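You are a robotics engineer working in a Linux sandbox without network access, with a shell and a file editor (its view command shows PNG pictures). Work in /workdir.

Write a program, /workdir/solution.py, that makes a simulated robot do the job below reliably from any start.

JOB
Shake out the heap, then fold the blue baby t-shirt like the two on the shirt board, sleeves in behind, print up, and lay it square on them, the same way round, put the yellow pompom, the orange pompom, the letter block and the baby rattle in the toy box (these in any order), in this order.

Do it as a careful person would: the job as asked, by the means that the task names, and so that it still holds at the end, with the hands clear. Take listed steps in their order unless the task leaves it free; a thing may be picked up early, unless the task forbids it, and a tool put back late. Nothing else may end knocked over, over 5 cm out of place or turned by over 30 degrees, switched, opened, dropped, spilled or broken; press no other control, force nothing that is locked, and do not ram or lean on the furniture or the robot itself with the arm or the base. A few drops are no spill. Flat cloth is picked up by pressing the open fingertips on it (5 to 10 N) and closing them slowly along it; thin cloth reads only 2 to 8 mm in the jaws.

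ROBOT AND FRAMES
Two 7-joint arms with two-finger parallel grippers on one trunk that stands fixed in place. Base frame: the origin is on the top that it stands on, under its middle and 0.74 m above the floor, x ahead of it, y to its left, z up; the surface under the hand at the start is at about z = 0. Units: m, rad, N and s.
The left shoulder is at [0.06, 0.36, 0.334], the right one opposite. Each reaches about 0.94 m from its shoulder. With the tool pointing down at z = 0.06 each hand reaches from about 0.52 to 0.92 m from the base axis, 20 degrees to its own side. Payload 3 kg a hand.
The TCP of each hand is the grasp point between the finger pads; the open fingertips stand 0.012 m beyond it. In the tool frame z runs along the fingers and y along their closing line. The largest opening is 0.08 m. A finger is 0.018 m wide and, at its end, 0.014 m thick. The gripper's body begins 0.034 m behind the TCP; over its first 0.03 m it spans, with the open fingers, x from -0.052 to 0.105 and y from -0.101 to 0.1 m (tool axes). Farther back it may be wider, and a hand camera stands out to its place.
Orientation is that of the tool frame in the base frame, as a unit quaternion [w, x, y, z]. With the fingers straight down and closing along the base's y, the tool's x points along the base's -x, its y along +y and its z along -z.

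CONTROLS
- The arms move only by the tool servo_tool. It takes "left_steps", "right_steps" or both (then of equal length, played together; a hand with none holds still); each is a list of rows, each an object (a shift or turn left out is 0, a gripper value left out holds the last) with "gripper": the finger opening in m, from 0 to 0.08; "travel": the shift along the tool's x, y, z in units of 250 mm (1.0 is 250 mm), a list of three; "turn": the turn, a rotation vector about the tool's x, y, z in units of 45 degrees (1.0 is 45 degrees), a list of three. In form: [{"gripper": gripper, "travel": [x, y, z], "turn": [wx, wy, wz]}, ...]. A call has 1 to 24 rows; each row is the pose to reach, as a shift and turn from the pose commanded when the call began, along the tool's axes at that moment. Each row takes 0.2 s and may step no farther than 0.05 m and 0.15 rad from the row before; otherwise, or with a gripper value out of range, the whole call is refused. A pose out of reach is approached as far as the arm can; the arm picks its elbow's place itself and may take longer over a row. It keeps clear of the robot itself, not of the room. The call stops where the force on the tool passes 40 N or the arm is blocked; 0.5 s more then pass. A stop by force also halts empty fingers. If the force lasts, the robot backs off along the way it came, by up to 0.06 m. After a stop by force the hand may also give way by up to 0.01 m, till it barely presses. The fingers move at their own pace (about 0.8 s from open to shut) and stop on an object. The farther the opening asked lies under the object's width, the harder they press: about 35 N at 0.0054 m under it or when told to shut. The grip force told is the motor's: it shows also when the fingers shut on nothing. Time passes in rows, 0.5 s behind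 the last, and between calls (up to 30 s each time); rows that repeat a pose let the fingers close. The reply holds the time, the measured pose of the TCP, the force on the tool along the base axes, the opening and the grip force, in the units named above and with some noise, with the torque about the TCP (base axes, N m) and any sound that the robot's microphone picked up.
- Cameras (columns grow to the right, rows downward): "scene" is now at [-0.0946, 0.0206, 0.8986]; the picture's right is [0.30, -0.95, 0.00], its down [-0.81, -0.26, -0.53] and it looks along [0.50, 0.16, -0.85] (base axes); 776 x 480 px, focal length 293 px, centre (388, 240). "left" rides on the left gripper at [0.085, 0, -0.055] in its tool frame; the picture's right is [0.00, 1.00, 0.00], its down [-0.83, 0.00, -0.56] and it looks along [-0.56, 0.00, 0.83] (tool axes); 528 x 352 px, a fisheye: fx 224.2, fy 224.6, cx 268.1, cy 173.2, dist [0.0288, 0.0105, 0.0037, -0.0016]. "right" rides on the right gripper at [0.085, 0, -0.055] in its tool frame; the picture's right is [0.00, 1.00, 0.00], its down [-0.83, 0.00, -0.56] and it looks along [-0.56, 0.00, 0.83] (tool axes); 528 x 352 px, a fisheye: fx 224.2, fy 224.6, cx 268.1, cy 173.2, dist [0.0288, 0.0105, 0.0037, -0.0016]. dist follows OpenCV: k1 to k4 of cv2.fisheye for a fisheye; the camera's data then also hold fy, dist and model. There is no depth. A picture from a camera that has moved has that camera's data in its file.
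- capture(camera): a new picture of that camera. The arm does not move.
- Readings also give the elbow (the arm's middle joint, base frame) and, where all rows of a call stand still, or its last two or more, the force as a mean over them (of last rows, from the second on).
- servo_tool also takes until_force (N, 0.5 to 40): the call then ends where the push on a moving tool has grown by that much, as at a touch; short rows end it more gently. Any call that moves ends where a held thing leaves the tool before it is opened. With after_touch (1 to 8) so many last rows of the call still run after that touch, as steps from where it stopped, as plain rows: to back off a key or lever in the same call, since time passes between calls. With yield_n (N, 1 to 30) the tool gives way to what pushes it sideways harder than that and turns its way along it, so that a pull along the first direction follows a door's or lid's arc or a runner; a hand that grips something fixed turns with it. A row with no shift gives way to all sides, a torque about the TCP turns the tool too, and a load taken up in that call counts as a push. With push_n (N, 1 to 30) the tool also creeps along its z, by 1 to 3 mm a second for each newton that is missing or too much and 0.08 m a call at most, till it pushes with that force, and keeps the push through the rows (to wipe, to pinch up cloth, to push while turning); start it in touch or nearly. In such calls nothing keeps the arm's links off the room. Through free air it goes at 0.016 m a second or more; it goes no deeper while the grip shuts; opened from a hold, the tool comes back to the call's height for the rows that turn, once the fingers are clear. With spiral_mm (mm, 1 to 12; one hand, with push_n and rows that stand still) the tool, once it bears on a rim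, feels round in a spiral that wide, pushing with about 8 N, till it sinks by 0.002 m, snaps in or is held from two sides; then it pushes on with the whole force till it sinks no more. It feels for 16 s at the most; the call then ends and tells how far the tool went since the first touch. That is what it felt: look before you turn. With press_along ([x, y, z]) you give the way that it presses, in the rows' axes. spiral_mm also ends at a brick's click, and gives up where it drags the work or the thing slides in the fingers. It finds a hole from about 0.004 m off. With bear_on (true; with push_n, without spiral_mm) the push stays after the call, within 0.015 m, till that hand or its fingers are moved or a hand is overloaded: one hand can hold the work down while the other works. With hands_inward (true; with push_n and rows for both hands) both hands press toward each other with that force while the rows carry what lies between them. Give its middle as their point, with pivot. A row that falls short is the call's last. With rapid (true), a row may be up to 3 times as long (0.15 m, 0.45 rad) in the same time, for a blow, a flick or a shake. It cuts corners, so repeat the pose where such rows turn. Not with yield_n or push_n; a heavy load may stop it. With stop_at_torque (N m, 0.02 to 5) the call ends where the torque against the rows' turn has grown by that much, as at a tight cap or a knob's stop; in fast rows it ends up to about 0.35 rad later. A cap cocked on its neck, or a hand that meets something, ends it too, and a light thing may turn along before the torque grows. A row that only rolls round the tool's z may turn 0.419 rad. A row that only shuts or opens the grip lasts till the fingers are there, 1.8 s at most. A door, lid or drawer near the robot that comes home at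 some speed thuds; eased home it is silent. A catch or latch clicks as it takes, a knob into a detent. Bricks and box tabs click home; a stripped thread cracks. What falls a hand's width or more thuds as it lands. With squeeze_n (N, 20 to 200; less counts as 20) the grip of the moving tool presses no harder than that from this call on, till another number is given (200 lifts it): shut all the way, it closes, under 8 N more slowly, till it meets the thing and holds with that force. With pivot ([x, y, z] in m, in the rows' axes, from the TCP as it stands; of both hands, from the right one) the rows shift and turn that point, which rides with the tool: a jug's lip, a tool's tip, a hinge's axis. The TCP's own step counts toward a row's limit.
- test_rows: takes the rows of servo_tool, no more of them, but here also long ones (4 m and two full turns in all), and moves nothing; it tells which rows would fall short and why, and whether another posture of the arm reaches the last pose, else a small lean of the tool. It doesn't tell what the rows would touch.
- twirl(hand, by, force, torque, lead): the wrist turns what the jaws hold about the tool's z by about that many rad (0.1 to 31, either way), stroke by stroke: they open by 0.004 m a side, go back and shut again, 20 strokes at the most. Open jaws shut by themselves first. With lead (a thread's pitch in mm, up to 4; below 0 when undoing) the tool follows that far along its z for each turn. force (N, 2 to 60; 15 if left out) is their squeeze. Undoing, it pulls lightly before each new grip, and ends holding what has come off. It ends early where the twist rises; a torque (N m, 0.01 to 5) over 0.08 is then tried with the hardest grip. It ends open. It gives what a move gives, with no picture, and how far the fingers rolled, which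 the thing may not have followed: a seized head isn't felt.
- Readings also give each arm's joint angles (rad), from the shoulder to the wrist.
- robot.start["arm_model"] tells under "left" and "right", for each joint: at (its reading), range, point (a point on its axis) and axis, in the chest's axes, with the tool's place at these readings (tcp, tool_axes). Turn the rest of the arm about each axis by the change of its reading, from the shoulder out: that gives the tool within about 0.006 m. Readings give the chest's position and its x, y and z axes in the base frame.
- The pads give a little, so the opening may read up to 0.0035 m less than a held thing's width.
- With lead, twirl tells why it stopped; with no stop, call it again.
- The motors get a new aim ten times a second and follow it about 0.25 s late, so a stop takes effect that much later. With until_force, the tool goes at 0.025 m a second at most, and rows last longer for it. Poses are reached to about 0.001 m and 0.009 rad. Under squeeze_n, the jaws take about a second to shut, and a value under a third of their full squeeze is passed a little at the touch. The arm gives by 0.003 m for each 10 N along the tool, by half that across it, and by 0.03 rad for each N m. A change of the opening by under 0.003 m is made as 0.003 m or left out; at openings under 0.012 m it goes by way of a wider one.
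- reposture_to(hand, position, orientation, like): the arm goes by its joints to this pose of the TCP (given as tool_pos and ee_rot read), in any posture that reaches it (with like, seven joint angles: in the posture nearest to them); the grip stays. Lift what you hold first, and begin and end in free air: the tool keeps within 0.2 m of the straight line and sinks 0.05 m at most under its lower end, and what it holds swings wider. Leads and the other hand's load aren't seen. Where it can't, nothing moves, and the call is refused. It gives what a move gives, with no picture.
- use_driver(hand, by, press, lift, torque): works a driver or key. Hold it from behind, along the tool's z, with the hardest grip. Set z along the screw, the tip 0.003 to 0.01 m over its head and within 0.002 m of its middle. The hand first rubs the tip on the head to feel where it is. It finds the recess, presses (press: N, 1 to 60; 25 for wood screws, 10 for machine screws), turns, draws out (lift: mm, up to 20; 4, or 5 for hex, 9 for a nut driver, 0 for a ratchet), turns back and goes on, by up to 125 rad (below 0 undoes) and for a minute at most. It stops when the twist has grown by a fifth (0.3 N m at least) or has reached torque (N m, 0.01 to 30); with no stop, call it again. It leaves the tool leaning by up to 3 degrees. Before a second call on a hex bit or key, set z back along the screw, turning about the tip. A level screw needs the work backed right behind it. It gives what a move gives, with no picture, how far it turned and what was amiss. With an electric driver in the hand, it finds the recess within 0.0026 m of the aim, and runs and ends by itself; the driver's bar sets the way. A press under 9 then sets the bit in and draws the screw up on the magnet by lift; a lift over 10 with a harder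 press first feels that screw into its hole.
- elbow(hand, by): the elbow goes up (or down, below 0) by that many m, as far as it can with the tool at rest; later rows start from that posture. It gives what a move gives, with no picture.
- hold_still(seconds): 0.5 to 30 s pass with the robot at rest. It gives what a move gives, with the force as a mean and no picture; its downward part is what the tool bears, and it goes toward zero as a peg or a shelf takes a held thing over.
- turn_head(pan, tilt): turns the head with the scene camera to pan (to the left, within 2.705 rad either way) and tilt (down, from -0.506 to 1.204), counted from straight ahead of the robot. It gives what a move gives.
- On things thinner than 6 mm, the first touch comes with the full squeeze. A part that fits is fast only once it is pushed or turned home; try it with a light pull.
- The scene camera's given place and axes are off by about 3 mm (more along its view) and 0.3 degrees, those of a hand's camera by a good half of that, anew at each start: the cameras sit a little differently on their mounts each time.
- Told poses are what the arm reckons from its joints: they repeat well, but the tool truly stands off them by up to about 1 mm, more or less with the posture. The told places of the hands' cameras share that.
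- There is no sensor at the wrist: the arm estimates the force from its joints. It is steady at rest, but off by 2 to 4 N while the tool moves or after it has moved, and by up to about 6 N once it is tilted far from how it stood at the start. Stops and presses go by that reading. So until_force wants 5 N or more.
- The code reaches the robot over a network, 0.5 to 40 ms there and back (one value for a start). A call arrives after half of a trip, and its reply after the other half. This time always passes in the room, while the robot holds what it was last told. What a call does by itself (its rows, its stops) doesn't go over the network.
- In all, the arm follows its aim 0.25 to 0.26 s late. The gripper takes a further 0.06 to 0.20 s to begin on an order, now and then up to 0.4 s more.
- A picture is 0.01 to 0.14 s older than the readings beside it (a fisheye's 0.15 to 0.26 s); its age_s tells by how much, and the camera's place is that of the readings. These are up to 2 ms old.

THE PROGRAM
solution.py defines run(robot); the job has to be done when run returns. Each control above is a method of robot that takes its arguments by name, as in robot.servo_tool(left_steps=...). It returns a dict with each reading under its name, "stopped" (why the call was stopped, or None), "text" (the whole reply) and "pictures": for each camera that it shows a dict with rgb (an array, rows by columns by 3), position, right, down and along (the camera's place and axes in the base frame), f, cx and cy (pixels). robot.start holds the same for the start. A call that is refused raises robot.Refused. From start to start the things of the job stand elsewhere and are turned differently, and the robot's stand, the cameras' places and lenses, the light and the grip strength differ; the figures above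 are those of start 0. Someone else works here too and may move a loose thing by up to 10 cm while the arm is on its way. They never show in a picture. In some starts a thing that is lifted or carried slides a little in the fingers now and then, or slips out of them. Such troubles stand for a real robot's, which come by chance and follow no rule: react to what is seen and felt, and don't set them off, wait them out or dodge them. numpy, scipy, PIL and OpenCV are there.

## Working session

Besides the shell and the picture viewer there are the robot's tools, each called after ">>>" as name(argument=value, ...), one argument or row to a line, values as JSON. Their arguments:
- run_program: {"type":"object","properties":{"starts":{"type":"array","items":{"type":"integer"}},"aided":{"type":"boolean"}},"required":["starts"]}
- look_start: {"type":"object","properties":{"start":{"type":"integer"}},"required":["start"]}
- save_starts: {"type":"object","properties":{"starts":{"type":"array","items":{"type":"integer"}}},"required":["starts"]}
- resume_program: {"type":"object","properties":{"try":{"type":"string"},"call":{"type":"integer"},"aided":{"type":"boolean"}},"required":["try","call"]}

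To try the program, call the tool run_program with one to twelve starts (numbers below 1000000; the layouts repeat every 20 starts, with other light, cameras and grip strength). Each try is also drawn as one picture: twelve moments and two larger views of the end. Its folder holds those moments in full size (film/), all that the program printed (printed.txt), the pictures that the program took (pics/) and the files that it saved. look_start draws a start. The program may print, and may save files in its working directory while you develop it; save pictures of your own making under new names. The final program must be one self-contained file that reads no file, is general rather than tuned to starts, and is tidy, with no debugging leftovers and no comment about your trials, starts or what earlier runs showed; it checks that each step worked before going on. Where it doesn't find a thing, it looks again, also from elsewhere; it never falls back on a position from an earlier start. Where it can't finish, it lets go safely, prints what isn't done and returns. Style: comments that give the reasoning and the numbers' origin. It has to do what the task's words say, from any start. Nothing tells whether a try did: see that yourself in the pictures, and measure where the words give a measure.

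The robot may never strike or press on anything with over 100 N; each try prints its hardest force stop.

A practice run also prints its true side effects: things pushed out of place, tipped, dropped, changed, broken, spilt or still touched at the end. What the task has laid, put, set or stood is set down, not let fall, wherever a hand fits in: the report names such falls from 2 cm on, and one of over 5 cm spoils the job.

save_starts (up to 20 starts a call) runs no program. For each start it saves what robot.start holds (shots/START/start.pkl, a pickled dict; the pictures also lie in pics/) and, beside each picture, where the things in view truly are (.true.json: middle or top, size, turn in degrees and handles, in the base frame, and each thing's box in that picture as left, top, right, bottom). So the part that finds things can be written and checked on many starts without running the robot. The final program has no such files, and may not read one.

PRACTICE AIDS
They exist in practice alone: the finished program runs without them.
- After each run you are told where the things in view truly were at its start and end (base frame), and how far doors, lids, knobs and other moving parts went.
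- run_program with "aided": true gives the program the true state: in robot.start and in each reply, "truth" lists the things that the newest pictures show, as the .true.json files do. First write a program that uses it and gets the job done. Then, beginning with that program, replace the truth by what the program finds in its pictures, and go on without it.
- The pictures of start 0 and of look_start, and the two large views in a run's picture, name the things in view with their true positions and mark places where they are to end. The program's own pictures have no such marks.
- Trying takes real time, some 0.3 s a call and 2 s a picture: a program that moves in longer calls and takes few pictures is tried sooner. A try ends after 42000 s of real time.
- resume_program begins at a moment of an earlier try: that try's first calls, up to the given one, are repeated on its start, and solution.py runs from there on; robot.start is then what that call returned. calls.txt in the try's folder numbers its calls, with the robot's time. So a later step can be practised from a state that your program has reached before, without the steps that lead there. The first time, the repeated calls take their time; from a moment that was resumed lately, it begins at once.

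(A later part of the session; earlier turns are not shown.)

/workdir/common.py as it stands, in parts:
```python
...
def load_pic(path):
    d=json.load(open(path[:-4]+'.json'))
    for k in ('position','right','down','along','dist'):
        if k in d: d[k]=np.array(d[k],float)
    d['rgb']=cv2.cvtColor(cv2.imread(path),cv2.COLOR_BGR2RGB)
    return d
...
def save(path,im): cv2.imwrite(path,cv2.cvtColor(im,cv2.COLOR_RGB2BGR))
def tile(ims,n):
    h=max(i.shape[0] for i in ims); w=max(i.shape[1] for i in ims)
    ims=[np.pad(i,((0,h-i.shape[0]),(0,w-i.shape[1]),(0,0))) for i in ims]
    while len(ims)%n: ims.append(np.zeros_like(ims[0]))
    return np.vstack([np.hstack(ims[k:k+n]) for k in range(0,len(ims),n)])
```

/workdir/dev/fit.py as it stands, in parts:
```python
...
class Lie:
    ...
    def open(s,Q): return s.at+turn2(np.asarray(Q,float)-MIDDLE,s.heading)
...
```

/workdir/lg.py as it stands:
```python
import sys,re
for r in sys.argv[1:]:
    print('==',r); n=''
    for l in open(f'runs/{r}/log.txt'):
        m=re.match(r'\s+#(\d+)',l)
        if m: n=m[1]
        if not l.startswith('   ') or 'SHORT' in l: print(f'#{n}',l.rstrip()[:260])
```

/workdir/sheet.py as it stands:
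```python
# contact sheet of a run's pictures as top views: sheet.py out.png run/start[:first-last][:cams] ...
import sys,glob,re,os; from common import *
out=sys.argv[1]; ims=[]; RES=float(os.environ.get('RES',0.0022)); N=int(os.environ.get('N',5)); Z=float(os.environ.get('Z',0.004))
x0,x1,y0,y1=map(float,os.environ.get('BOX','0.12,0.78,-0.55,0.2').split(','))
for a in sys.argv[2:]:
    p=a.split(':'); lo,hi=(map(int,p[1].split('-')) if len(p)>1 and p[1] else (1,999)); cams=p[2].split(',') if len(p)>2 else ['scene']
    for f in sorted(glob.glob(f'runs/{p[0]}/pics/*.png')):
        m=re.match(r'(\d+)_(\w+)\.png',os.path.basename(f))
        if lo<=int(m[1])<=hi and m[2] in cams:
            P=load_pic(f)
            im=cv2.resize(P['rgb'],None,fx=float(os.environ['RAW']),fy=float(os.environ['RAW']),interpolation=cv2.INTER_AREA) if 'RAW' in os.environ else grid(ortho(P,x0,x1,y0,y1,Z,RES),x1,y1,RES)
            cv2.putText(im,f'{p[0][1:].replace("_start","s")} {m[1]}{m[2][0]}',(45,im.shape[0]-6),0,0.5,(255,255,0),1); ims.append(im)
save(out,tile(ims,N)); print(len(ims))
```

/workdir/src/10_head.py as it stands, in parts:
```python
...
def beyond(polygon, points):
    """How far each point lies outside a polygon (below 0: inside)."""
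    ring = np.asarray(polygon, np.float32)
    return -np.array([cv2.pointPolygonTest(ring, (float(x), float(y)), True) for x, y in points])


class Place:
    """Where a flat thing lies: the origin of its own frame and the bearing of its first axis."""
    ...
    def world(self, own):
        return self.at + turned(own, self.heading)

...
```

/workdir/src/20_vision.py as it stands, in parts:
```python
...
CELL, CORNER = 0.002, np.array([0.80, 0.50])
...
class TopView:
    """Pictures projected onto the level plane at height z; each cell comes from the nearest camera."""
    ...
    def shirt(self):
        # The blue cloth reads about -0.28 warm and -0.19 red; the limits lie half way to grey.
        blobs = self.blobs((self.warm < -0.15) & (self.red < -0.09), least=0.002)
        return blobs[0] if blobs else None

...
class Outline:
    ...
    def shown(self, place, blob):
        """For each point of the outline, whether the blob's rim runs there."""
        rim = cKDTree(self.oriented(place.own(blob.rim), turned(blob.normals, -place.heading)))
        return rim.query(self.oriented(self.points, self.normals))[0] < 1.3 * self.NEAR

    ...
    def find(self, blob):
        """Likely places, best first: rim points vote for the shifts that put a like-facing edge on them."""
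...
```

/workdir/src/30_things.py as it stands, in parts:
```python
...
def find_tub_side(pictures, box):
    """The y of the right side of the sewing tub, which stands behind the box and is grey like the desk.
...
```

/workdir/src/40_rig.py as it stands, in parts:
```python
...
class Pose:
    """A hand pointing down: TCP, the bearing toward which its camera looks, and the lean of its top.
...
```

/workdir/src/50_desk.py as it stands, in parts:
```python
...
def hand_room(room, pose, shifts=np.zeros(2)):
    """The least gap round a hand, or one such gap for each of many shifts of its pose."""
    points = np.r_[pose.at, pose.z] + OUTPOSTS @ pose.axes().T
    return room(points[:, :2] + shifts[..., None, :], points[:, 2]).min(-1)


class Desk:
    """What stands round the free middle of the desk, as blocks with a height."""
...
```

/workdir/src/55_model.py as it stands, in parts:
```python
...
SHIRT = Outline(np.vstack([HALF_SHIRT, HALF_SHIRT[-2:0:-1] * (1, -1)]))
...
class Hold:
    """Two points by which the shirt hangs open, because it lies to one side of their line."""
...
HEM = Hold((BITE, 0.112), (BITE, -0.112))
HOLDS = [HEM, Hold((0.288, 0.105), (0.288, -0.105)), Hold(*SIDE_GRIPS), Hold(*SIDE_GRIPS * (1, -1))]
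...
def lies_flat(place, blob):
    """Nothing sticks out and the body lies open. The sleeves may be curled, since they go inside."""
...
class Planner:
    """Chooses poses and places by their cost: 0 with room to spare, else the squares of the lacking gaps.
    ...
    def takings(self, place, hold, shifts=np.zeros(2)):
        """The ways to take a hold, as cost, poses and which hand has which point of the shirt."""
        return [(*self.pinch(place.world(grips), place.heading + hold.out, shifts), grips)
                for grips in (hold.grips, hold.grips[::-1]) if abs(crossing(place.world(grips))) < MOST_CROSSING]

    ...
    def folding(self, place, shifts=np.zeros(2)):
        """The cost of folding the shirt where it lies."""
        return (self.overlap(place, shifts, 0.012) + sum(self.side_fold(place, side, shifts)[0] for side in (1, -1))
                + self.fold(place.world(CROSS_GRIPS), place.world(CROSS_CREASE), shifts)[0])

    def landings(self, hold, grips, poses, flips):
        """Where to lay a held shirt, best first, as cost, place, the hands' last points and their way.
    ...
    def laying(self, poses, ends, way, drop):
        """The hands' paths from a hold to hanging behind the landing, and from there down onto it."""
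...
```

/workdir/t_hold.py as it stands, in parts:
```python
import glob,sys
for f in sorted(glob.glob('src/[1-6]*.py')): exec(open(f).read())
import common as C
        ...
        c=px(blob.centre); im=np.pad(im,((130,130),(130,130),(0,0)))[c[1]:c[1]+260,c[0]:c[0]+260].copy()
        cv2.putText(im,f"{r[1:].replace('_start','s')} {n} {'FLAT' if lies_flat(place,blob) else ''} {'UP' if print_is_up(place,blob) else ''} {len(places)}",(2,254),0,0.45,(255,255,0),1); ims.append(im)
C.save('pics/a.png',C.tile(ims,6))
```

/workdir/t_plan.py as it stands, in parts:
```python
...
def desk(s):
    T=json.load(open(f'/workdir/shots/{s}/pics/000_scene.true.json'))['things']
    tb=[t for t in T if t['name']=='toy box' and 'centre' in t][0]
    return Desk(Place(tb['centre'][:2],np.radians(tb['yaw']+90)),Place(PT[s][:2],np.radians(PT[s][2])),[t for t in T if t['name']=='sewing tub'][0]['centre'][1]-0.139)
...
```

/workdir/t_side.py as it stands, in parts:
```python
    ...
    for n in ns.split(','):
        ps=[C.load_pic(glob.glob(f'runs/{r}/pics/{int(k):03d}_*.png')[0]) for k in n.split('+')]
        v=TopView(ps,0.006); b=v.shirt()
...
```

```bash
cd /workdir; cat > dev/t_land.py <<'E'
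import sys; exec(open('/workdir/t_plan.py').read().split("if __name__")[0])
CROSS_GRIPS=np.array([(0.305, 0.068), (0.305, -0.068)])
for s in map(int,sys.argv[1:]):
    d=desk(s); P=Planner(d); out=f'{s:2d}'
    p=Place((0.37,d.lane-0.07),0)
    c,poses,grips=P.takings(p,HEM)[0]
    for flip in (0,1):
        L=P.landings(HEM,grips,poses,[flip]); out+=' ||'
        for q in range(4):
            o=[l for l in L if int(round(np.degrees(l[1].heading)))//90==q]
            if o and np.sqrt(o[0][0])<0.12: l=o[0]; a=l[1].world((0.17,0)); out+=f' {np.sqrt(l[0])*1000:3.0f}/{np.sqrt(P.folding(l[1]))*1000:2.0f} {a[0]:.2f},{a[1]:5.2f} {np.degrees(l[1].heading):3.0f} |'
    print(out,flush=True)
E
for g in "0 2 3 5 7 8 9 10" "11 12 13 14 16 17 18 19"; do python3 dev/t_land.py $g & done; wait
```

```text
11 || 110/98 0.44,-0.15  60 |  72/57 0.40,-0.17 320 | ||  75/69 0.40,-0.16 110 |  59/53 0.42,-0.18 210 |
 0 ||  79/73 0.42,-0.12  50 |  53/42 0.40,-0.14 320 | ||  53/52 0.42,-0.12 110 |  41/35 0.44,-0.17 220 | 107/70 0.46,-0.11 270 |
12 ||  24/23 0.42,-0.09  50 |  98/60 0.46,-0.09  90 | 118/52 0.42,-0.04 260 |  24/19 0.44,-0.12 330 | || 107/72 0.46,-0.10  80 |  16/14 0.42,-0.11 120 |  17/14 0.44,-0.12 220 |  91/35 0.44,-0.07 280 |
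 2 ||  51/39 0.42,-0.07  30 | 104/69 0.42,-0.09  90 |  52/43 0.42,-0.05 310 | || 110/77 0.38,-0.04  80 |  50/52 0.42,-0.06 110 |  45/36 0.44,-0.06 240 |  98/67 0.40,-0.03 270 |
13 ||  46/46 0.40,-0.08  40 | 104/69 0.46,-0.09  90 |  45/37 0.44,-0.07 310 | || 112/81 0.42,-0.05  80 |  41/39 0.42,-0.11 110 |  36/30 0.42,-0.09 220 |  98/63 0.42,-0.08 270 |
 3 ||  73/69 0.42,-0.12  50 | 117/86 0.44,-0.11  90 |  48/36 0.40,-0.16 320 | ||  49/51 0.42,-0.12 110 |  37/30 0.44,-0.17 220 | 107/71 0.42,-0.11 270 |
14 ||  65/62 0.40,-0.11  40 |  54/38 0.42,-0.13 310 | ||  59/56 0.42,-0.14 110 |  34/27 0.42,-0.14 220 | 117/77 0.38,-0.06 280 |
 5 ||  94/81 0.40,-0.12  50 |  64/54 0.40,-0.14 320 | ||  61/58 0.42,-0.14 110 |  60/47 0.42,-0.17 220 |
16 ||  62/56 0.42,-0.11  40 | 114/83 0.44,-0.09  90 |  50/40 0.44,-0.11 320 | ||  42/40 0.40,-0.13 120 |  38/33 0.44,-0.14 220 |  99/60 0.44,-0.07 270 |
 7 ||  88/80 0.40,-0.14  40 |  66/51 0.40,-0.15 310 | ||  65/61 0.42,-0.15 110 |  48/42 0.42,-0.14 220 |
17 ||  84/77 0.42,-0.13  50 |  62/49 0.42,-0.14 320 | ||  47/43 0.42,-0.13 120 |  55/48 0.42,-0.14 220 | 107/73 0.42,-0.11 270 |
 8 ||  46/43 0.42,-0.09  30 | 113/83 0.46,-0.06  90 |  59/50 0.38,-0.04 340 | || 114/79 0.42,-0.04  80 |  49/48 0.40,-0.08 120 |  66/51 0.38,-0.04 210 |  99/61 0.44,-0.04 270 |
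18 ||  90/83 0.42,-0.14  50 |  74/61 0.42,-0.15 320 | ||  62/60 0.42,-0.15 110 |  50/43 0.44,-0.15 220 |
 9 ||  89/82 0.42,-0.14  50 |  59/48 0.40,-0.15 320 | ||  59/58 0.40,-0.14 110 |  49/41 0.44,-0.16 220 | 113/76 0.46,-0.12 270 |
19 ||  71/66 0.42,-0.12  40 |  54/44 0.40,-0.15 320 | ||  54/54 0.42,-0.13 110 |  38/30 0.44,-0.16 220 | 112/76 0.42,-0.10 270 |
10 ||  42/41 0.44,-0.10  50 | 103/67 0.46,-0.10  90 | 120/56 0.42,-0.04 260 |  43/34 0.46,-0.05 310 | || 109/77 0.44,-0.04  80 |  34/34 0.44,-0.11 130 |  34/30 0.44,-0.09 220 |  96/64 0.40,-0.03 270 |
```

```bash
cd /workdir; sed -n '/#78 /,/#84 /p' runs/014_start9/log.txt | grep -v truth | cut -c1-330; echo; sed -n '/#40 /,/#53 /p' runs/014_start13/log.txt | grep -v truth| cut -c1-260; python3 lg.py 014_start3 014_start8 014_start12 | cut -c1-210
```

```text
   #78 pic right
   #79 [1803s t=129.1] 3 l:[0.381,-0.102,0.045] Fz0 w39.7 e0.53 r:[0.376,-0.32,0.045] Fz1 w40.3 e0.63  
   #80 [1830s t=131.2] 4 until_force l:[0.382,-0.102,0.015] Fz2 w39.5 e0.52 r:[0.377,-0.32,0.014] Fz4 w40.5 e0.61 stopped in row 4 (left hand): the force on the tool changed by as much as was asked; the commanded pose now li 
   #81 [1865s t=133.2] 7 push_n l:[0.402,-0.103,0.015] Fz7 w6.2 e0.51 r:[0.396,-0.321,0.014] Fz18 w2.7 e0.61  
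   #82 [1886s t=134.1] 1 l:[0.402,-0.103,0.015] Fz2 w5.6 e0.51 r:[0.397,-0.321,0.014] Fz4 w2.7 e0.61 stopped in row 1 (right hand): the force on the tool passed its limit at 47 N (the readings are from after the 
   #83 [2016s t=139.9] 23 l:[0.476,0.128,0.428] Fz1 w3.0 e0.65 r:[0.663,0.017,0.43] Fz-0 w2.7 e0.60  
   #84 [2059s t=142.2] 5 rapid l:[0.476,0.128,0.427] Fz0 w3.0 e0.65 r:[0.664,0.018,0.428] Fz-2 w2.7 e0.60  

   #40 [805s t=58.8] 4 until_force l:[0.305,-0.087,0.019] Fz3 w39.9 e0.56 stopped in row 4 (left hand): the force on the tool changed by as much as was asked; the commanded pose now li 
   #41 [866s t=60.7] 7 push_n l:[0.323,-0.088,0.018] Fz8 w1.8 e0.56  
   #42 [891s t=61.4] 1 l:[0.323,-0.088,0.018] Fz8 w1.8 e0.56  
   #43 [962s t=64.2] 11 l:[0.329,0.082,0.358] Fz-0 w1.8 e0.65 r:[0.57,-0.111,0.36] Fz-0 w2.4 e0.65  
   #44 [999s t=66.1] 5 until_force l:[0.302,0.102,0.36] Fz-0 w1.8 e0.63 r:[0.599,-0.132,0.36] Fz0 w2.4 e0.64  
stretch to [ 0.52  -0.094] 340.0 cost 0.02
   #46 [1165s t=74.5] 14 l:[0.378,0.159,0.345] Fz0 w1.8 e0.65 r:[0.248,-0.197,0.345] Fz1 w2.4 e0.55  
   #47 [1194s t=76.0] 5 rapid l:[0.377,0.159,0.346] Fz0 w1.4 e0.65 r:[0.248,-0.196,0.345] Fz1 w2.4 e0.48  
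   #48 [1262s t=79.1] 17 l:[0.579,0.085,0.083] Fz4 w1.8 e0.57 r:[0.449,-0.268,0.081] Fz1 w2.4 e0.55 stopped in row 13 (left hand): the force on the tool passed its limit at 48 N (the readings are from after the 
SETBACK the left hand did not get where it was sent: stopped in row 13 (left hand): the force on the tool passed its limit at 48 N (the readings are from after the stop); the commanded pose is now the measured one
   #49 [1287s t=80.2] 1 l:[0.579,0.085,0.083] Fz3 w39.5 e0.57 r:[0.449,-0.269,0.081] Fz1 w40.3 e0.55  
   #51 [1300s t=84.7] 20 l:[0.38,0.362,0.296] Fz-0 w39.5 e0.62 r:[0.419,-0.519,0.3] Fz-1 w40.3 e0.64  
   #53 [1303s t=85.7] 2 l:[0.381,0.36,0.3] Fz-0 w39.5 e0.62 r:[0.42,-0.521,0.3] Fz0 w40.3 e0.64  
== 014_start3
#4 box [0.466 0.175] 0.0 pile [ 0.477 -0.54 ] 0.18020193253913197 lane -0.1452468616319949
#4 HIGH RISE
#7 open_out: area 0.0209 shown 0.14 flat False up False holds [] cost 0.13 at [ 0.342 -0.114] 170.0
#44 stretch to [ 0.42  -0.235] 240.0 cost 0.011
#53 open_out: area 0.0609 shown 0.46 flat False up True holds [1, 3] cost 0.146 at [ 0.416 -0.267] 98.0
#53 lay_out 1 flips [False, True] from [ 0.427 -0.268] 99.0 to [ 0.54  -0.215] 0.0 cost 0.011 crossing [-81.   0.]
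#72 open_out: area 0.086 shown 0.57 flat False up False holds [0, 1, 3] cost 0.167 at [ 0.539 -0.224] 1.0
#72 lay_out 0 flips [np.False_] from [ 0.539 -0.224] 1.0 to [ 0.46  -0.106] 60.0 cost 0.063 crossing [ 1. 60.]
#90 open_out: area 0.0881 shown 0.66 flat False up False holds [0, 1, 2, 3] cost 0.057 at [ 0.446 -0.11 ] 62.0
#90 no way for hold 1 0
#90 no way for hold 2 0
#90 lay_out 3 flips [False, True] from [ 0.439 -0.104] 64.0 to [ 0.38  -0.126] 120.0 cost 0.01 crossing [-46.  50.]
#105    #105 [2708s t=194.2] 7 l:[0.177,-0.183,0.083] Fz-1 w40.0 e0.59 r:[0.346,-0.332,0.062] Fz0 w39.8 e0.65  SHORT
#109    #109 [2721s t=198.7] 4 r:[0.346,-0.332,0.063] Fz0 w39.8 e0.65  SHORT
#111 open_out: area 0.0895 shown 0.74 flat False up True holds [1, 2, 3] cost 0.101 at [ 0.352 -0.156] 127.0
#111 no way for hold 1 0
#111 no way for hold 2 0
#111 no way for hold 3 0
#131 stretch to [ 0.36  -0.235] 230.0 cost 0.01
#140 open_out: area 0.0585 shown 0.47 flat False up True holds [0, 2] cost 0.197 at [ 0.308 -0.274] 236.0
#140 lay_out 0 flips [np.True_] from [ 0.308 -0.274] 236.0 to [ 0.46  -0.106] 60.0 cost 0.063 crossing [56. 60.]
#154 FAILED Traceback (most recent call last):
#154   File "solution.py", line 1451, in run
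#154   File "solution.py", line 1099, in open_out
#154 <run_path>.GiveUp: the shirt could not be laid out flat
#154 
== 014_start8
#4 box [0.469 0.244] -0.03490658503988659 pile [ 0.445 -0.314] 0.5358312434944672 lane -0.025717779528364765
#7 open_out: area 0.0206 shown 0.13 flat False up False holds [] cost 0.128 at [0.343 0.007] 168.0
#44 stretch to [ 0.56  -0.076] 350.0 cost 0.021
#54 open_out: area 0.0584 shown 0.43 flat False up False holds [1, 2] cost 0.137 at [ 0.606 -0.07 ] 130.0
#54 no way for hold 1 0
#54 lay_out 2 flips [False, True] from [ 0.606 -0.07 ] 130.0 to [ 0.38  -0.046] 110.0 cost 0.02 crossing [60. 40.]
#68    #68 [1823s t=116.1] 6 l:[0.185,-0.056,0.06] Fz1 w16.6 e0.60 r:[0.306,-0.238,0.053] Fz1 w16.8 e0.64  SHORT
#70    #70 [1827s t=117.3] 4 l:[0.185,-0.056,0.154] Fz2 w39.6 e0.65  SHORT
#74 open_out: area 0.0783 shown 0.46 flat False up False holds [1, 2] cost 0.05 at [ 0.376 -0.034] 110.0
#74 no way for hold 1 0
#74 no way for hold 2 0
#81 SETBACK the cloth is not in the jaws
#87 open_out: area 0.0774 shown 0.45 flat False up False holds [1, 2] cost 0.05 at [ 0.378 -0.034] 109.0
#107 stretch to [ 0.56  -0.066] 350.0 cost 0.02
#117 open_out: area 0.0459 shown 0.24 flat False up False holds [3] cost 0.141 at [ 0.622 -0.096] 294.0
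#117 no way for hold 3 0
#137 stretch to [ 0.56  -0.066] 340.0 cost 0.028
#147 open_out: area 0.0445 shown 0.43 flat False up False holds [0, 2] cost 0.183 at [ 0.656 -0.089] 31.0
#147 lay_out 0 flips [np.False_] from [ 0.656 -0.089] 31.0 to [ 0.38  -0.036] 60.0 cost 0.052 crossing [31. 60.]
#156 SETBACK the cloth is not in the jaws
#159 FAILED Traceback (most recent call last):
#159   File "solution.py", line 1451, in run
#159   File "solution.py", line 1099, in open_out
#159 <run_path>.GiveUp: the shirt could not be laid out flat
#159 
== 014_start12
#4 box [0.482 0.273] 0.0 pile [ 0.426 -0.459] 0.20639144219728633 lane -0.1473366149907993
#4 HIGH RISE
#7 open_out: area 0.0206 shown 0.14 flat False up False holds [] cost 0.154 at [0.368 0.075] 176.0
#44 stretch to [ 0.42  -0.147] 240.0 cost 0.005
#53 open_out: area 0.0763 shown 0.56 flat False up True holds [0, 3] cost 0.04 at [ 0.438 -0.166] 239.0
#53 lay_out 0 flips [np.True_] from [ 0.438 -0.166] 239.0 to [ 0.4   -0.068] 50.0 cost 0.022 crossing [59. 50.]
#70 open_out: area 0.0856 shown 0.55 flat True up False holds [0, 1, 3] cost 0.025 at [ 0.385 -0.067] 51.0
#70 STAGE sides
#76 FAILED ift.heading))
#76   File "solution.py", line 443, in each
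#76   File "solution.py", line 907, in <lambda>
#76   File "solution.py", line 852, in edge_near
#76 <run_path>.Setback: the edge of the shirt is no longer where it was seen
#76 
```

```bash
cd /workdir; for s in 3 8 12; do ls runs/014_start$s/pics/*scene.png | xargs -n1 basename | cut -c1-3 | tr '\n' ' '; echo; done; ls runs/014_start12/pics/*.png | tail -8 | xargs -n1 basename| tr '\n' ' '; BOX=0.12,0.8,-0.5,0.2 RES=0.0024 N=5 python3 sheet.py pics/a.png 014_start3:50-200 014_start8:50-200 014_start12:50-200
```

```text
000 005 008 030 044 067 091 113 137 149 169 
000 005 008 029 043 068 094 109 122 144 156 178 
000 005 008 029 043 066 087 
066_scene.png 071_left.png 072_right.png 087_scene.png 089_left.png 090_right.png 092_left.png 093_right.png 15
```

View /workdir/pics/a.png

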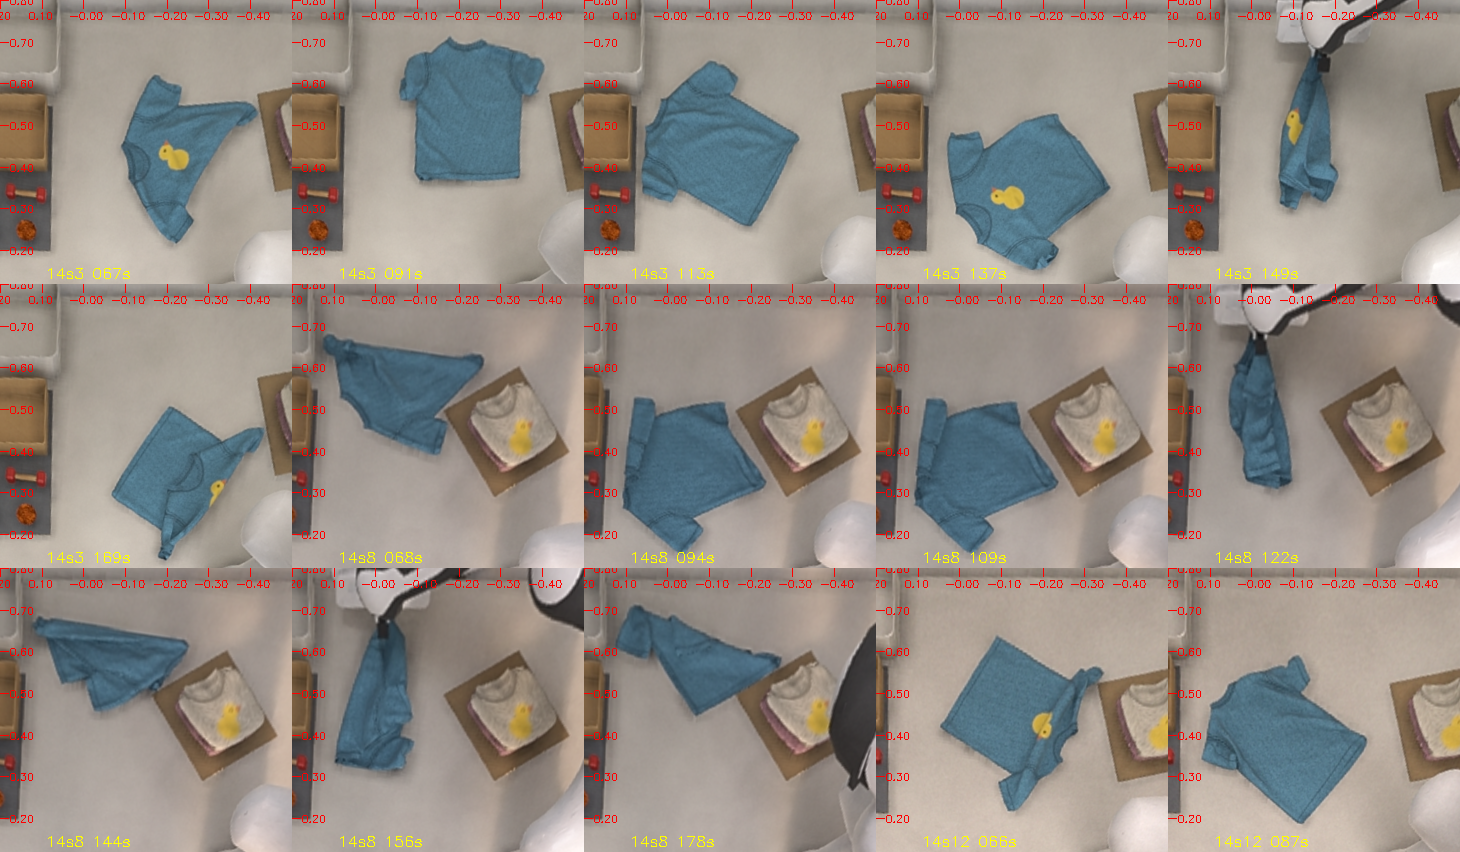

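```bash
cd /workdir; cat > dev/t_flat.py <<'E'
import glob,sys,os
for f in sorted(glob.glob('src/[1-6]*.py')): exec(open(f).read())
import common as C
np.set_printoptions(precision=3,suppress=True,linewidth=200)
ims=[]
for a in sys.argv[1:]:
    r,ns=a.split(':')
    for n in ns.split(','):
        ps=[C.load_pic(glob.glob(f'runs/{r}/pics/{int(k):03d}_*.png')[0]) for k in n.split('+')]
        v=TopView(ps,0.004); b=v.shirt(); pl=SHIRT.find(b); p=pl[0]
        missing = beyond(b.polygon, p.world(SHIRT.points)); along, across = np.abs(SHIRT.points).T
        body, collar = (along < 0.16) | (across < 0.11), along > 0.31
        print(r,n,'flat',lies_flat(p,b),'shown %.2f out %.3f body %.3f collar %.3f'%(SHIRT.shown(p,b)[body].mean(),beyond(SHIRT.polygon, p.own(b.rim)).max(),missing[body].max(),missing[collar].max()),[k for k,h in enumerate(HOLDS) if h.find(pl[:1],b)])
        K=1500; W=380
        own=np.stack(np.meshgrid(np.linspace(0.42,-0.08,W),np.linspace(0.25,-0.25,W),indexing='ij'),-1)
        rc=((CORNER-p.world(own))/CELL).astype(np.float32)
        im=cv2.remap(np.clip(v.rgb*1.2,0,255).astype(np.uint8),rc[...,1],rc[...,0],cv2.INTER_CUBIC)
        px=lambda q:np.round(np.c_[(0.25-q[:,1])/0.5*W,(0.42-q[:,0])/0.5*W]).astype(np.int32)
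        cv2.polylines(im,[px(SHIRT.polygon)],True,(255,0,0),1)
        for q in px(p.own(b.rim)): im[np.clip(q[1],0,W-1),np.clip(q[0],0,W-1)]=(255,255,0)
        cv2.putText(im,f"{r[1:].replace('_start','s')} {n}",(5,W-6),0,0.5,(255,255,0),1); ims.append(im)
C.save('pics/a.png',C.tile(ims,4))
E
python3 dev/t_flat.py 014_start3:113,137,91 014_start12:87,89+90,92+93 014_start8:94,68
```

```text
014_start3 113 flat False shown 0.81 out 0.005 body 0.014 collar 0.014 [0, 1, 2, 3]
014_start3 137 flat False shown 0.79 out 0.004 body 0.033 collar 0.007 [1, 2, 3]
014_start3 91 flat False shown 0.72 out 0.010 body 0.016 collar 0.016 [0, 1, 3]
014_start12 87 flat True shown 0.80 out 0.017 body 0.012 collar 0.005 [0, 1, 3]
014_start12 89+90 flat False shown 0.64 out 0.024 body 0.019 collar 0.007 [0, 1, 3]
014_start12 92+93 flat False shown 0.67 out 0.007 body 0.039 collar 0.039 [0]
014_start8 94 flat False shown 0.38 out 0.006 body 0.044 collar 0.043 [1, 2]
014_start8 68 flat False shown 0.36 out 0.010 body 0.177 collar 0.014 [1, 2]
```

View /workdir/pics/a.png

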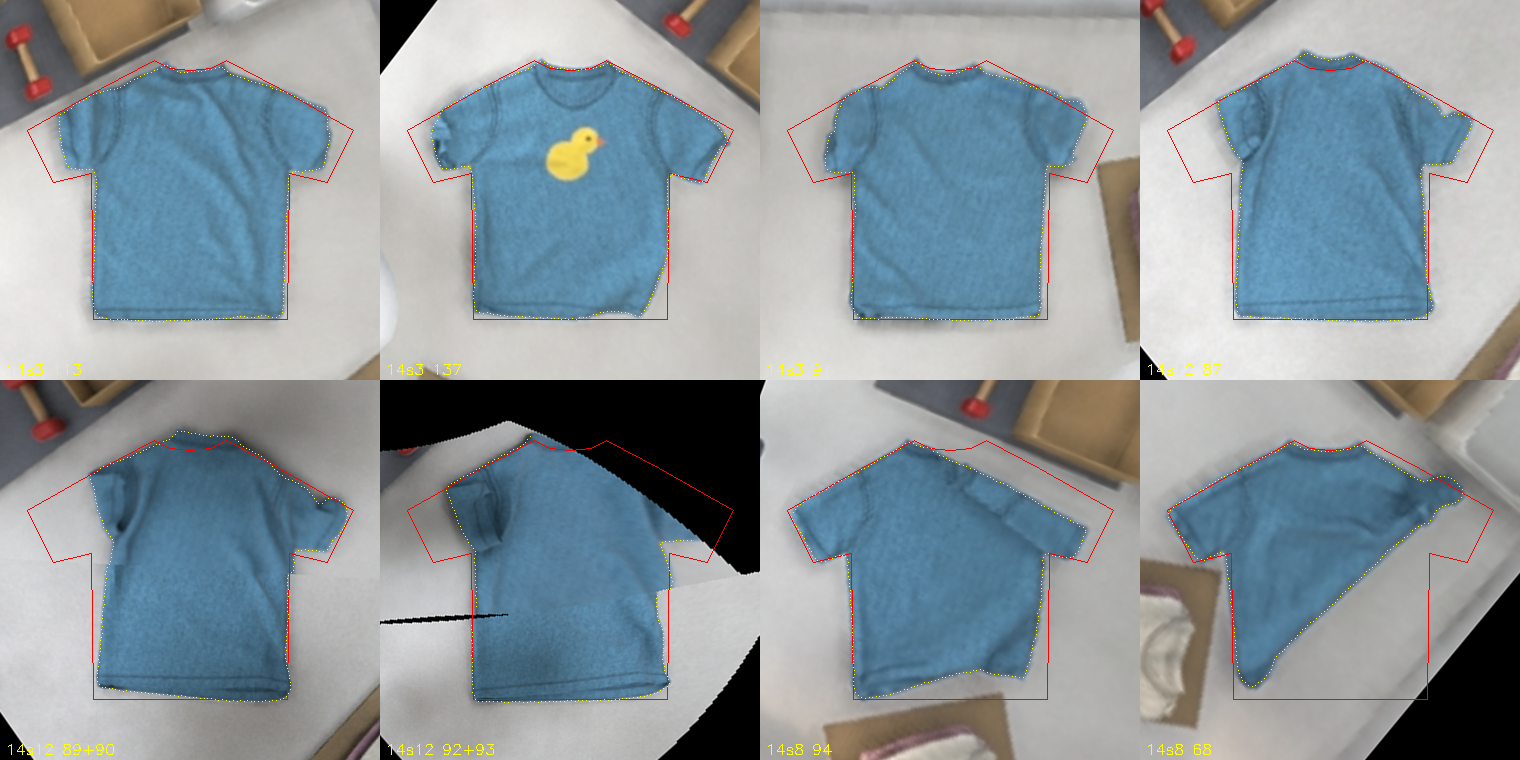

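```bash
cd /workdir; cat > dev/t_13.py <<'E'
import sys; exec(open('/workdir/t_plan.py').read().split("if __name__")[0])
np.set_printoptions(precision=3,suppress=True,linewidth=200)
d=Desk(Place((0.467,0.246),0),Place((0.466,-0.391),-0.417),0.111); P=Planner(d)
T=json.load(open('/workdir/shots/13/pics/000_scene.true.json'))['things']; print([t for t in T if 'tub' in t['name']])
poses={'left':Pose((0.302,0.102),0.36,-1.5),'right':Pose((0.599,-0.132),0.36,0.6)}
import glob
p=C.load_pic(glob.glob('/workdir/runs/014_start13/pics/005_scene.png')[0]); print(find_tub_side([p],d.box))
hold=Hold((0.235,0.189),(0.235,-0.189))
for fl in (-1.5,-0.5,-2.5,0.5):
    poses['left'].facing=fl
    c,t,ends,way=P.landings(hold,hold.grips,poses,(0,1))[0]
    li,la=P.laying(poses,ends,way,hold.drop)
    print(np.sqrt(c),t.world((0.17,0)),np.degrees(t.heading),[(q.at,round(q.z,3),q.lean,hand_room(d.room,q).round(3)) for q in la['left']])
    a,b=la['left'][:2]
    print([hand_room(d.room,Pose(a.at+u*(b.at-a.at),a.z+u*(b.z-a.z),a.facing,0,a.lean+u*(b.lean-a.lean))).round(3) for u in np.linspace(0.6,1,9)])
E
python3 dev/t_13.py; grep -n "" runs/014_start13/calls.txt | sed -n '46,50p'; ls runs/014_start13/ runs/014_start13/film; cat runs/014_start13/printed.txt | head
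```

```text
[{'name': 'sewing tub', 'centre': [0.674, 0.234, 0.035], 'size': [0.27, 0.2, 0.07], 'yaw': -89.0, 'tilt': 0, 'foot_top_z': [0.0, 0.07], 'box': [325, 158, 405, 216]}]
46:46 74.5 s servo_tool
47:47 76.0 s servo_tool
48:48 79.1 s servo_tool
49:49 80.2 s servo_tool
50:50 80.2 s test_rows
runs/014_start13/:
calls.txt
film
film.png
log.txt
pics
printed.txt
solution.py

runs/014_start13/film:
00_0s.png
01_13s.png
02_33s.png
03_52s.png
04_71s.png
05_86s.png
06_111s.png
07_131s.png
08_156s.png
09_186s.png
10_222s.png
11_237s.pngTraceback (most recent call last):
  File "/workdir/dev/t_13.py", line 7, in <module>
    p=C.load_pic(glob.glob('/workdir/runs/014_start13/pics/005_scene.png')[0]); print(find_tub_side([p],d.box))
                 ~~~~~~~~~~~~~~~~~~~~~~~~~~~~~~~~~~~~~~~~~~~~~~~~~~~~~~~~~^^^
IndexError: list index out of range
```

```bash
cd /workdir; f=$(ls runs/014_start13/pics/*scene.png | sed -n 2p | xargs basename); sed -i "s/005_scene.png/$f/" dev/t_13.py; python3 dev/t_13.py
```

```text
[{'name': 'sewing tub', 'centre': [0.674, 0.234, 0.035], 'size': [0.27, 0.2, 0.07], 'yaw': -89.0, 'tilt': 0, 'foot_top_z': [0.0, 0.07], 'box': [325, 158, 405, 216]}]
0.09399999999999997
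0.008702527881634581 [ 0.5   -0.064] 50.0 [(array([ 0.213, -0.111]), 0.27, array([0., 0.]), np.float64(0.022)), (array([0.381, 0.088]), 0.04, array([0., 0.]), np.float64(0.054)), (array([0.397, 0.107]), 0.02, array([0., 0.]), np.float64(0.012))]
[np.float64(0.096), np.float64(0.096), np.float64(0.096), np.float64(0.096), np.float64(0.096), np.float64(0.096), np.float64(0.096), np.float64(0.09), np.float64(0.054)]
0.010757973393284968 [ 0.5   -0.064] 50.0 [(array([ 0.213, -0.111]), 0.27, array([0., 0.]), np.float64(0.018)), (array([0.381, 0.088]), 0.04, array([0., 0.]), np.float64(0.054)), (array([0.397, 0.107]), 0.02, array([-0. , -0.2]), np.float64(0.018))]
[np.float64(0.096), np.float64(0.096), np.float64(0.096), np.float64(0.096), np.float64(0.096), np.float64(0.096), np.float64(0.096), np.float64(0.09), np.float64(0.054)]
0.00718808583098583 [ 0.32  -0.114] 210.00000000000003 [(array([0.416, 0.16 ]), 0.27, array([0., 0.]), np.float64(0.054)), (array([0.191, 0.03 ]), 0.04, array([0., 0.]), np.float64(0.034)), (array([0.17 , 0.017]), 0.02, array([0., 0.]), np.float64(0.01))]
[np.float64(0.096), np.float64(0.096), np.float64(0.096), np.float64(0.09), np.float64(0.078), np.float64(0.066), np.float64(0.058), np.float64(0.046), np.float64(0.034)]
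0.01705551848780173 [ 0.42  -0.064] 110.0 [(array([ 0.673, -0.207]), 0.27, array([-0.283,  0.283]), np.float64(0.012)), (array([0.584, 0.038]), 0.04, array([0., 0.]), np.float64(0.03)), (array([0.576, 0.061]), 0.02, array([-0.141, -0.141]), np.float64(0.012))]
[np.float64(0.056), np.float64(0.054), np.float64(0.054), np.float64(0.054), np.float64(0.054), np.float64(0.054), np.float64(0.054), np.float64(0.054), np.float64(0.03)]
```

```bash
cd /workdir; sed -n '/#75 /,/#82 /p;/#150 /,/#157 /p' runs/014_start8/log.txt | grep -v truth | cut -c1-230; ls runs/014_start8/pics/*.png | tail -22 | xargs -n1 basename | tr '\n' ' '; R=70 K=2.5 N=4 python3 sh2.py pics/a.png 014_start8:94
```

```text
   #150 [3714s t=276.1] 15 l:[0.455,-0.078,0.139] Fz0 w40.4 e0.59 r:[0.568,-0.272,0.138] Fz1 w40.0 e0.61  
   #151 pic left
   #152 pic right
   #153 [3719s t=277.5] 3 l:[0.458,-0.083,0.045] Fz-0 w40.4 e0.54 r:[0.565,-0.269,0.045] Fz-0 w40.0 e0.56  
   #154 [3730s t=278.9] 4 until_force l:[0.459,-0.084,0.03] Fz0 w40.4 e0.53 r:[0.566,-0.269,0.032] Fz-0 w40.0 e0.55 stopped in row 3 (right hand): the force on the tool changed by as much as was asked; the commanded pose now l 
   #155 [3759s t=280.9] 7 push_n l:[0.476,-0.074,0.022] Fz0 w0.0 e0.52 r:[0.582,-0.259,0.024] Fz1 w0.0 e0.54  
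   #156 [3767s t=281.6] 1 l:[0.476,-0.074,0.022] Fz0 w0.0 e0.52 r:[0.582,-0.259,0.024] Fz1 w0.0 e0.54  
SETBACK the cloth is not in the jaws
   #157 [3784s t=282.9] 1 l:[0.476,-0.074,0.022] Fz0 w40.0 e0.52 r:[0.582,-0.259,0.024] Fz1 w40.0 e0.54  
010_left.png 013_left.png 029_scene.png 032_right.png 043_scene.png 046_left.png 068_scene.png 073_left.png 074_right.png 094_scene.png 097_right.png 109_scene.png 112_right.png 122_scene.png 125_left.png 144_scene.png 147_right.png 156_scene.png 159_left.png 178_scene.png 182_left.png 183_right.png 
```

```bash
cd /workdir; sed -n '/#74 /,/#82 /p' runs/014_start8/log.txt | grep -v truth | cut -c1-230; grep -n "until_force" runs/014_start8/log.txt | cut -c1-170;  R=70 K=2.5 N=4 python3 sh2.py pics/a.png 014_start8:97,112,182,183; awk '/#74 /,/#88 /' runs/014_start8/log.txt | head -30 | cut -c1-200
```

```text
   #74 pic scene
open_out: area 0.0783 shown 0.46 flat False up False holds [1, 2] cost 0.05 at [ 0.376 -0.034] 110.0
no way for hold 1 0
no way for hold 2 0
   #76 [1870s t=134.0] 18 r:[0.251,0.082,0.14] Fz1 w39.8 e0.63  
   #77 pic right
   #78 [1874s t=135.3] 3 r:[0.256,0.075,0.044] Fz2 w39.8 e0.58  
   #79 [1898s t=137.4] 4 until_force r:[0.257,0.076,0.014] Fz3 w39.7 e0.56 stopped in row 4 (right hand): the force on the tool changed by as much as was asked; the commanded pose now l 
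   #80 [1943s t=139.3] 7 push_n r:[0.27,0.062,0.014] Fz7 w0.0 e0.56  
   #81 [1960s t=140.1] 1 r:[0.27,0.062,0.014] Fz7 w0.0 e0.56  
SETBACK the cloth is not in the jaws
   #82 [2007s t=142.2] 1 l:[0.38,0.36,0.3] Fz0 w39.6 e0.63 r:[0.27,0.062,0.015] Fz1 w39.9 e0.56  
17:   #14 [103s t=15.7] 4 until_force l:[0.439,-0.062,0.024] Fz5 w40.0 e0.54 stopped in row 4 (left hand): the force on the tool changed by as much as was asked; the comm
32:   #29 [494s t=40.1] 4 until_force r:[0.477,-0.096,0.015] Fz2 w40.0 e0.57 stopped in row 4 (right hand): the force on the tool changed by as much as was asked; the com
44:   #40 [865s t=59.4] 4 until_force l:[0.286,-0.065,0.015] Fz4 w40.2 e0.57 stopped in row 4 (left hand): the force on the tool changed by as much as was asked; the comm
48:   #44 [1045s t=67.0] 5 until_force l:[0.296,0.196,0.36] Fz2 w2.6 e0.60 r:[0.605,-0.049,0.36] Fz0 w2.8 e0.62  
68:   #61 [1451s t=99.5] 5 until_force l:[0.417,-0.161,0.016] Fz3 w39.5 e0.51 r:[0.615,-0.256,0.016] Fz0 w39.7 e0.53 stopped in row 5 (left hand): the force on the tool c
90:   #79 [1898s t=137.4] 4 until_force r:[0.257,0.076,0.014] Fz3 w39.7 e0.56 stopped in row 4 (right hand): the force on the tool changed by as much as was asked; the co
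104:   #92 [2077s t=155.2] 4 until_force r:[0.261,0.073,0.014] Fz2 w40.0 e0.56 stopped in row 4 (right hand): the force on the tool changed by as much as was asked; the c
116:   #103 [2415s t=174.2] 4 until_force l:[0.319,-0.07,0.017] Fz3 w39.6 e0.56 stopped in row 4 (left hand): the force on the tool changed by as much as was asked; the c
120:   #107 [2552s t=181.9] 5 until_force l:[0.308,0.187,0.36] Fz1 w3.1 e0.61 r:[0.593,-0.039,0.36] Fz0 w2.3 e0.62  
137:   #122 [2897s t=215.4] 4 until_force r:[0.536,0.025,0.014] Fz3 w40.3 e0.51 stopped in row 4 (right hand): the force on the tool changed by as much as was asked; the 
149:   #133 [3248s t=234.9] 4 until_force l:[0.324,-0.02,0.015] Fz5 w40.0 e0.58 stopped in row 4 (left hand): the force on the tool changed by as much as was asked; the c
153:   #137 [3387s t=242.4] 5 until_force l:[0.311,0.185,0.361] Fz-0 w2.4 e0.60 r:[0.589,-0.037,0.36] Fz1 w3.0 e0.63  
172:   #154 [3730s t=278.9] 4 until_force l:[0.459,-0.084,0.03] Fz0 w40.4 e0.53 r:[0.566,-0.269,0.032] Fz-0 w40.0 e0.55 stopped in row 3 (right hand): the force on the to
   #74 pic scene
      truth {"centre":[0.369,-0.037,0.005],"corners":[[0.32,-0.24,0.007],[0.518,-0.144,0.011],[0.525,0.074,0.003],[0.267,0.1,0.002]],"top_z":0.028,"own_corners":[[0.518,-0.141,0.002],[0.33,-0.24,0.008
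open_out: area 0.0783 shown 0.46 flat False up False holds [1, 2] cost 0.05 at [ 0.376 -0.034] 110.0
no way for hold 1 0
no way for hold 2 0
   #76 [1870s t=134.0] 18 r:[0.251,0.082,0.14] Fz1 w39.8 e0.63  
   #77 pic right
      truth {"centre":[0.369,-0.037,0.005],"corners":[[0.32,-0.24,0.007],[0.518,-0.144,0.011],[0.525,0.074,0.003],[0.267,0.1,0.002]],"top_z":0.028,"own_corners":[[0.518,-0.141,0.002],[0.33,-0.24,0.008
   #78 [1874s t=135.3] 3 r:[0.256,0.075,0.044] Fz2 w39.8 e0.58  
   #79 [1898s t=137.4] 4 until_force r:[0.257,0.076,0.014] Fz3 w39.7 e0.56 stopped in row 4 (right hand): the force on the tool changed by as much as was asked; the commanded pose now l 
   #80 [1943s t=139.3] 7 push_n r:[0.27,0.062,0.014] Fz7 w0.0 e0.56  
   #81 [1960s t=140.1] 1 r:[0.27,0.062,0.014] Fz7 w0.0 e0.56  
SETBACK the cloth is not in the jaws
   #82 [2007s t=142.2] 1 l:[0.38,0.36,0.3] Fz0 w39.6 e0.63 r:[0.27,0.062,0.015] Fz1 w39.9 e0.56  
   #84 [2033s t=146.1] 17 l:[0.38,0.36,0.3] Fz-0 w39.6 e0.63 r:[0.419,-0.522,0.297] Fz-0 w40.0 e0.66  
   #86 [2036s t=147.1] 2 l:[0.38,0.36,0.299] Fz0 w39.6 e0.63 r:[0.42,-0.52,0.3] Fz0 w40.0 e0.66  
   #87 pic scene
      truth {"centre":[0.369,-0.036,0.005],"corners":[[0.159,-0.036,0.009],[0.333,-0.245,0.002],[0.519,-0.144,0.011],[0.347,0.097,0.006]],"top_z":0.028,"own_corners":[[0.518,-0.141,0.002],[0.33,-0.24,
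open_out: area 0.0774 shown 0.45 flat False up False holds [1, 2] cost 0.05 at [ 0.378 -0.034] 109.0
   #89 [2049s t=151.7] 18 r:[0.251,0.078,0.139] Fz-0 w40.0 e0.63  
   #90 pic right
      truth {"centre":[0.369,-0.036,0.005],"corners":[[0.159,-0.036,0.009],[0.333,-0.245,0.002],[0.519,-0.144,0.011],[0.347,0.097,0.006]],"top_z":0.028,"own_corners":[[0.518,-0.141,0.002],[0.33,-0.24,
   #91 [2054s t=153.0] 3 r:[0.26,0.073,0.045] Fz0 w40.0 e0.58  
   #92 [2077s t=155.2] 4 until_force r:[0.261,0.073,0.014] Fz2 w40.0 e0.56 stopped in row 4 (right hand): the force on the tool changed by as much as was asked; the commanded pose now l 
   #93 [2117s t=157.1] 7 push_n r:[0.275,0.058,0.014] Fz6 w2.3 e0.56  
   #94 [2129s t=157.8] 1 r:[0.275,0.058,0.014] Fz7 w2.3 e0.56  
   #95 [2195s t=161.4] 15 r:[0.27,-0.026,0.547] Fz-1 w2.3 e0.63  
   #96 [2225s t=163.3] 7 rapid r:[0.271,-0.025,0.548] Fz-0 w2.3 e0.63  
   #97 [2302s t=167.6] 18 r:[0.649,-0.027,0.05] Fz-1 w2.3 e0.48  
   #98 pic scene
```

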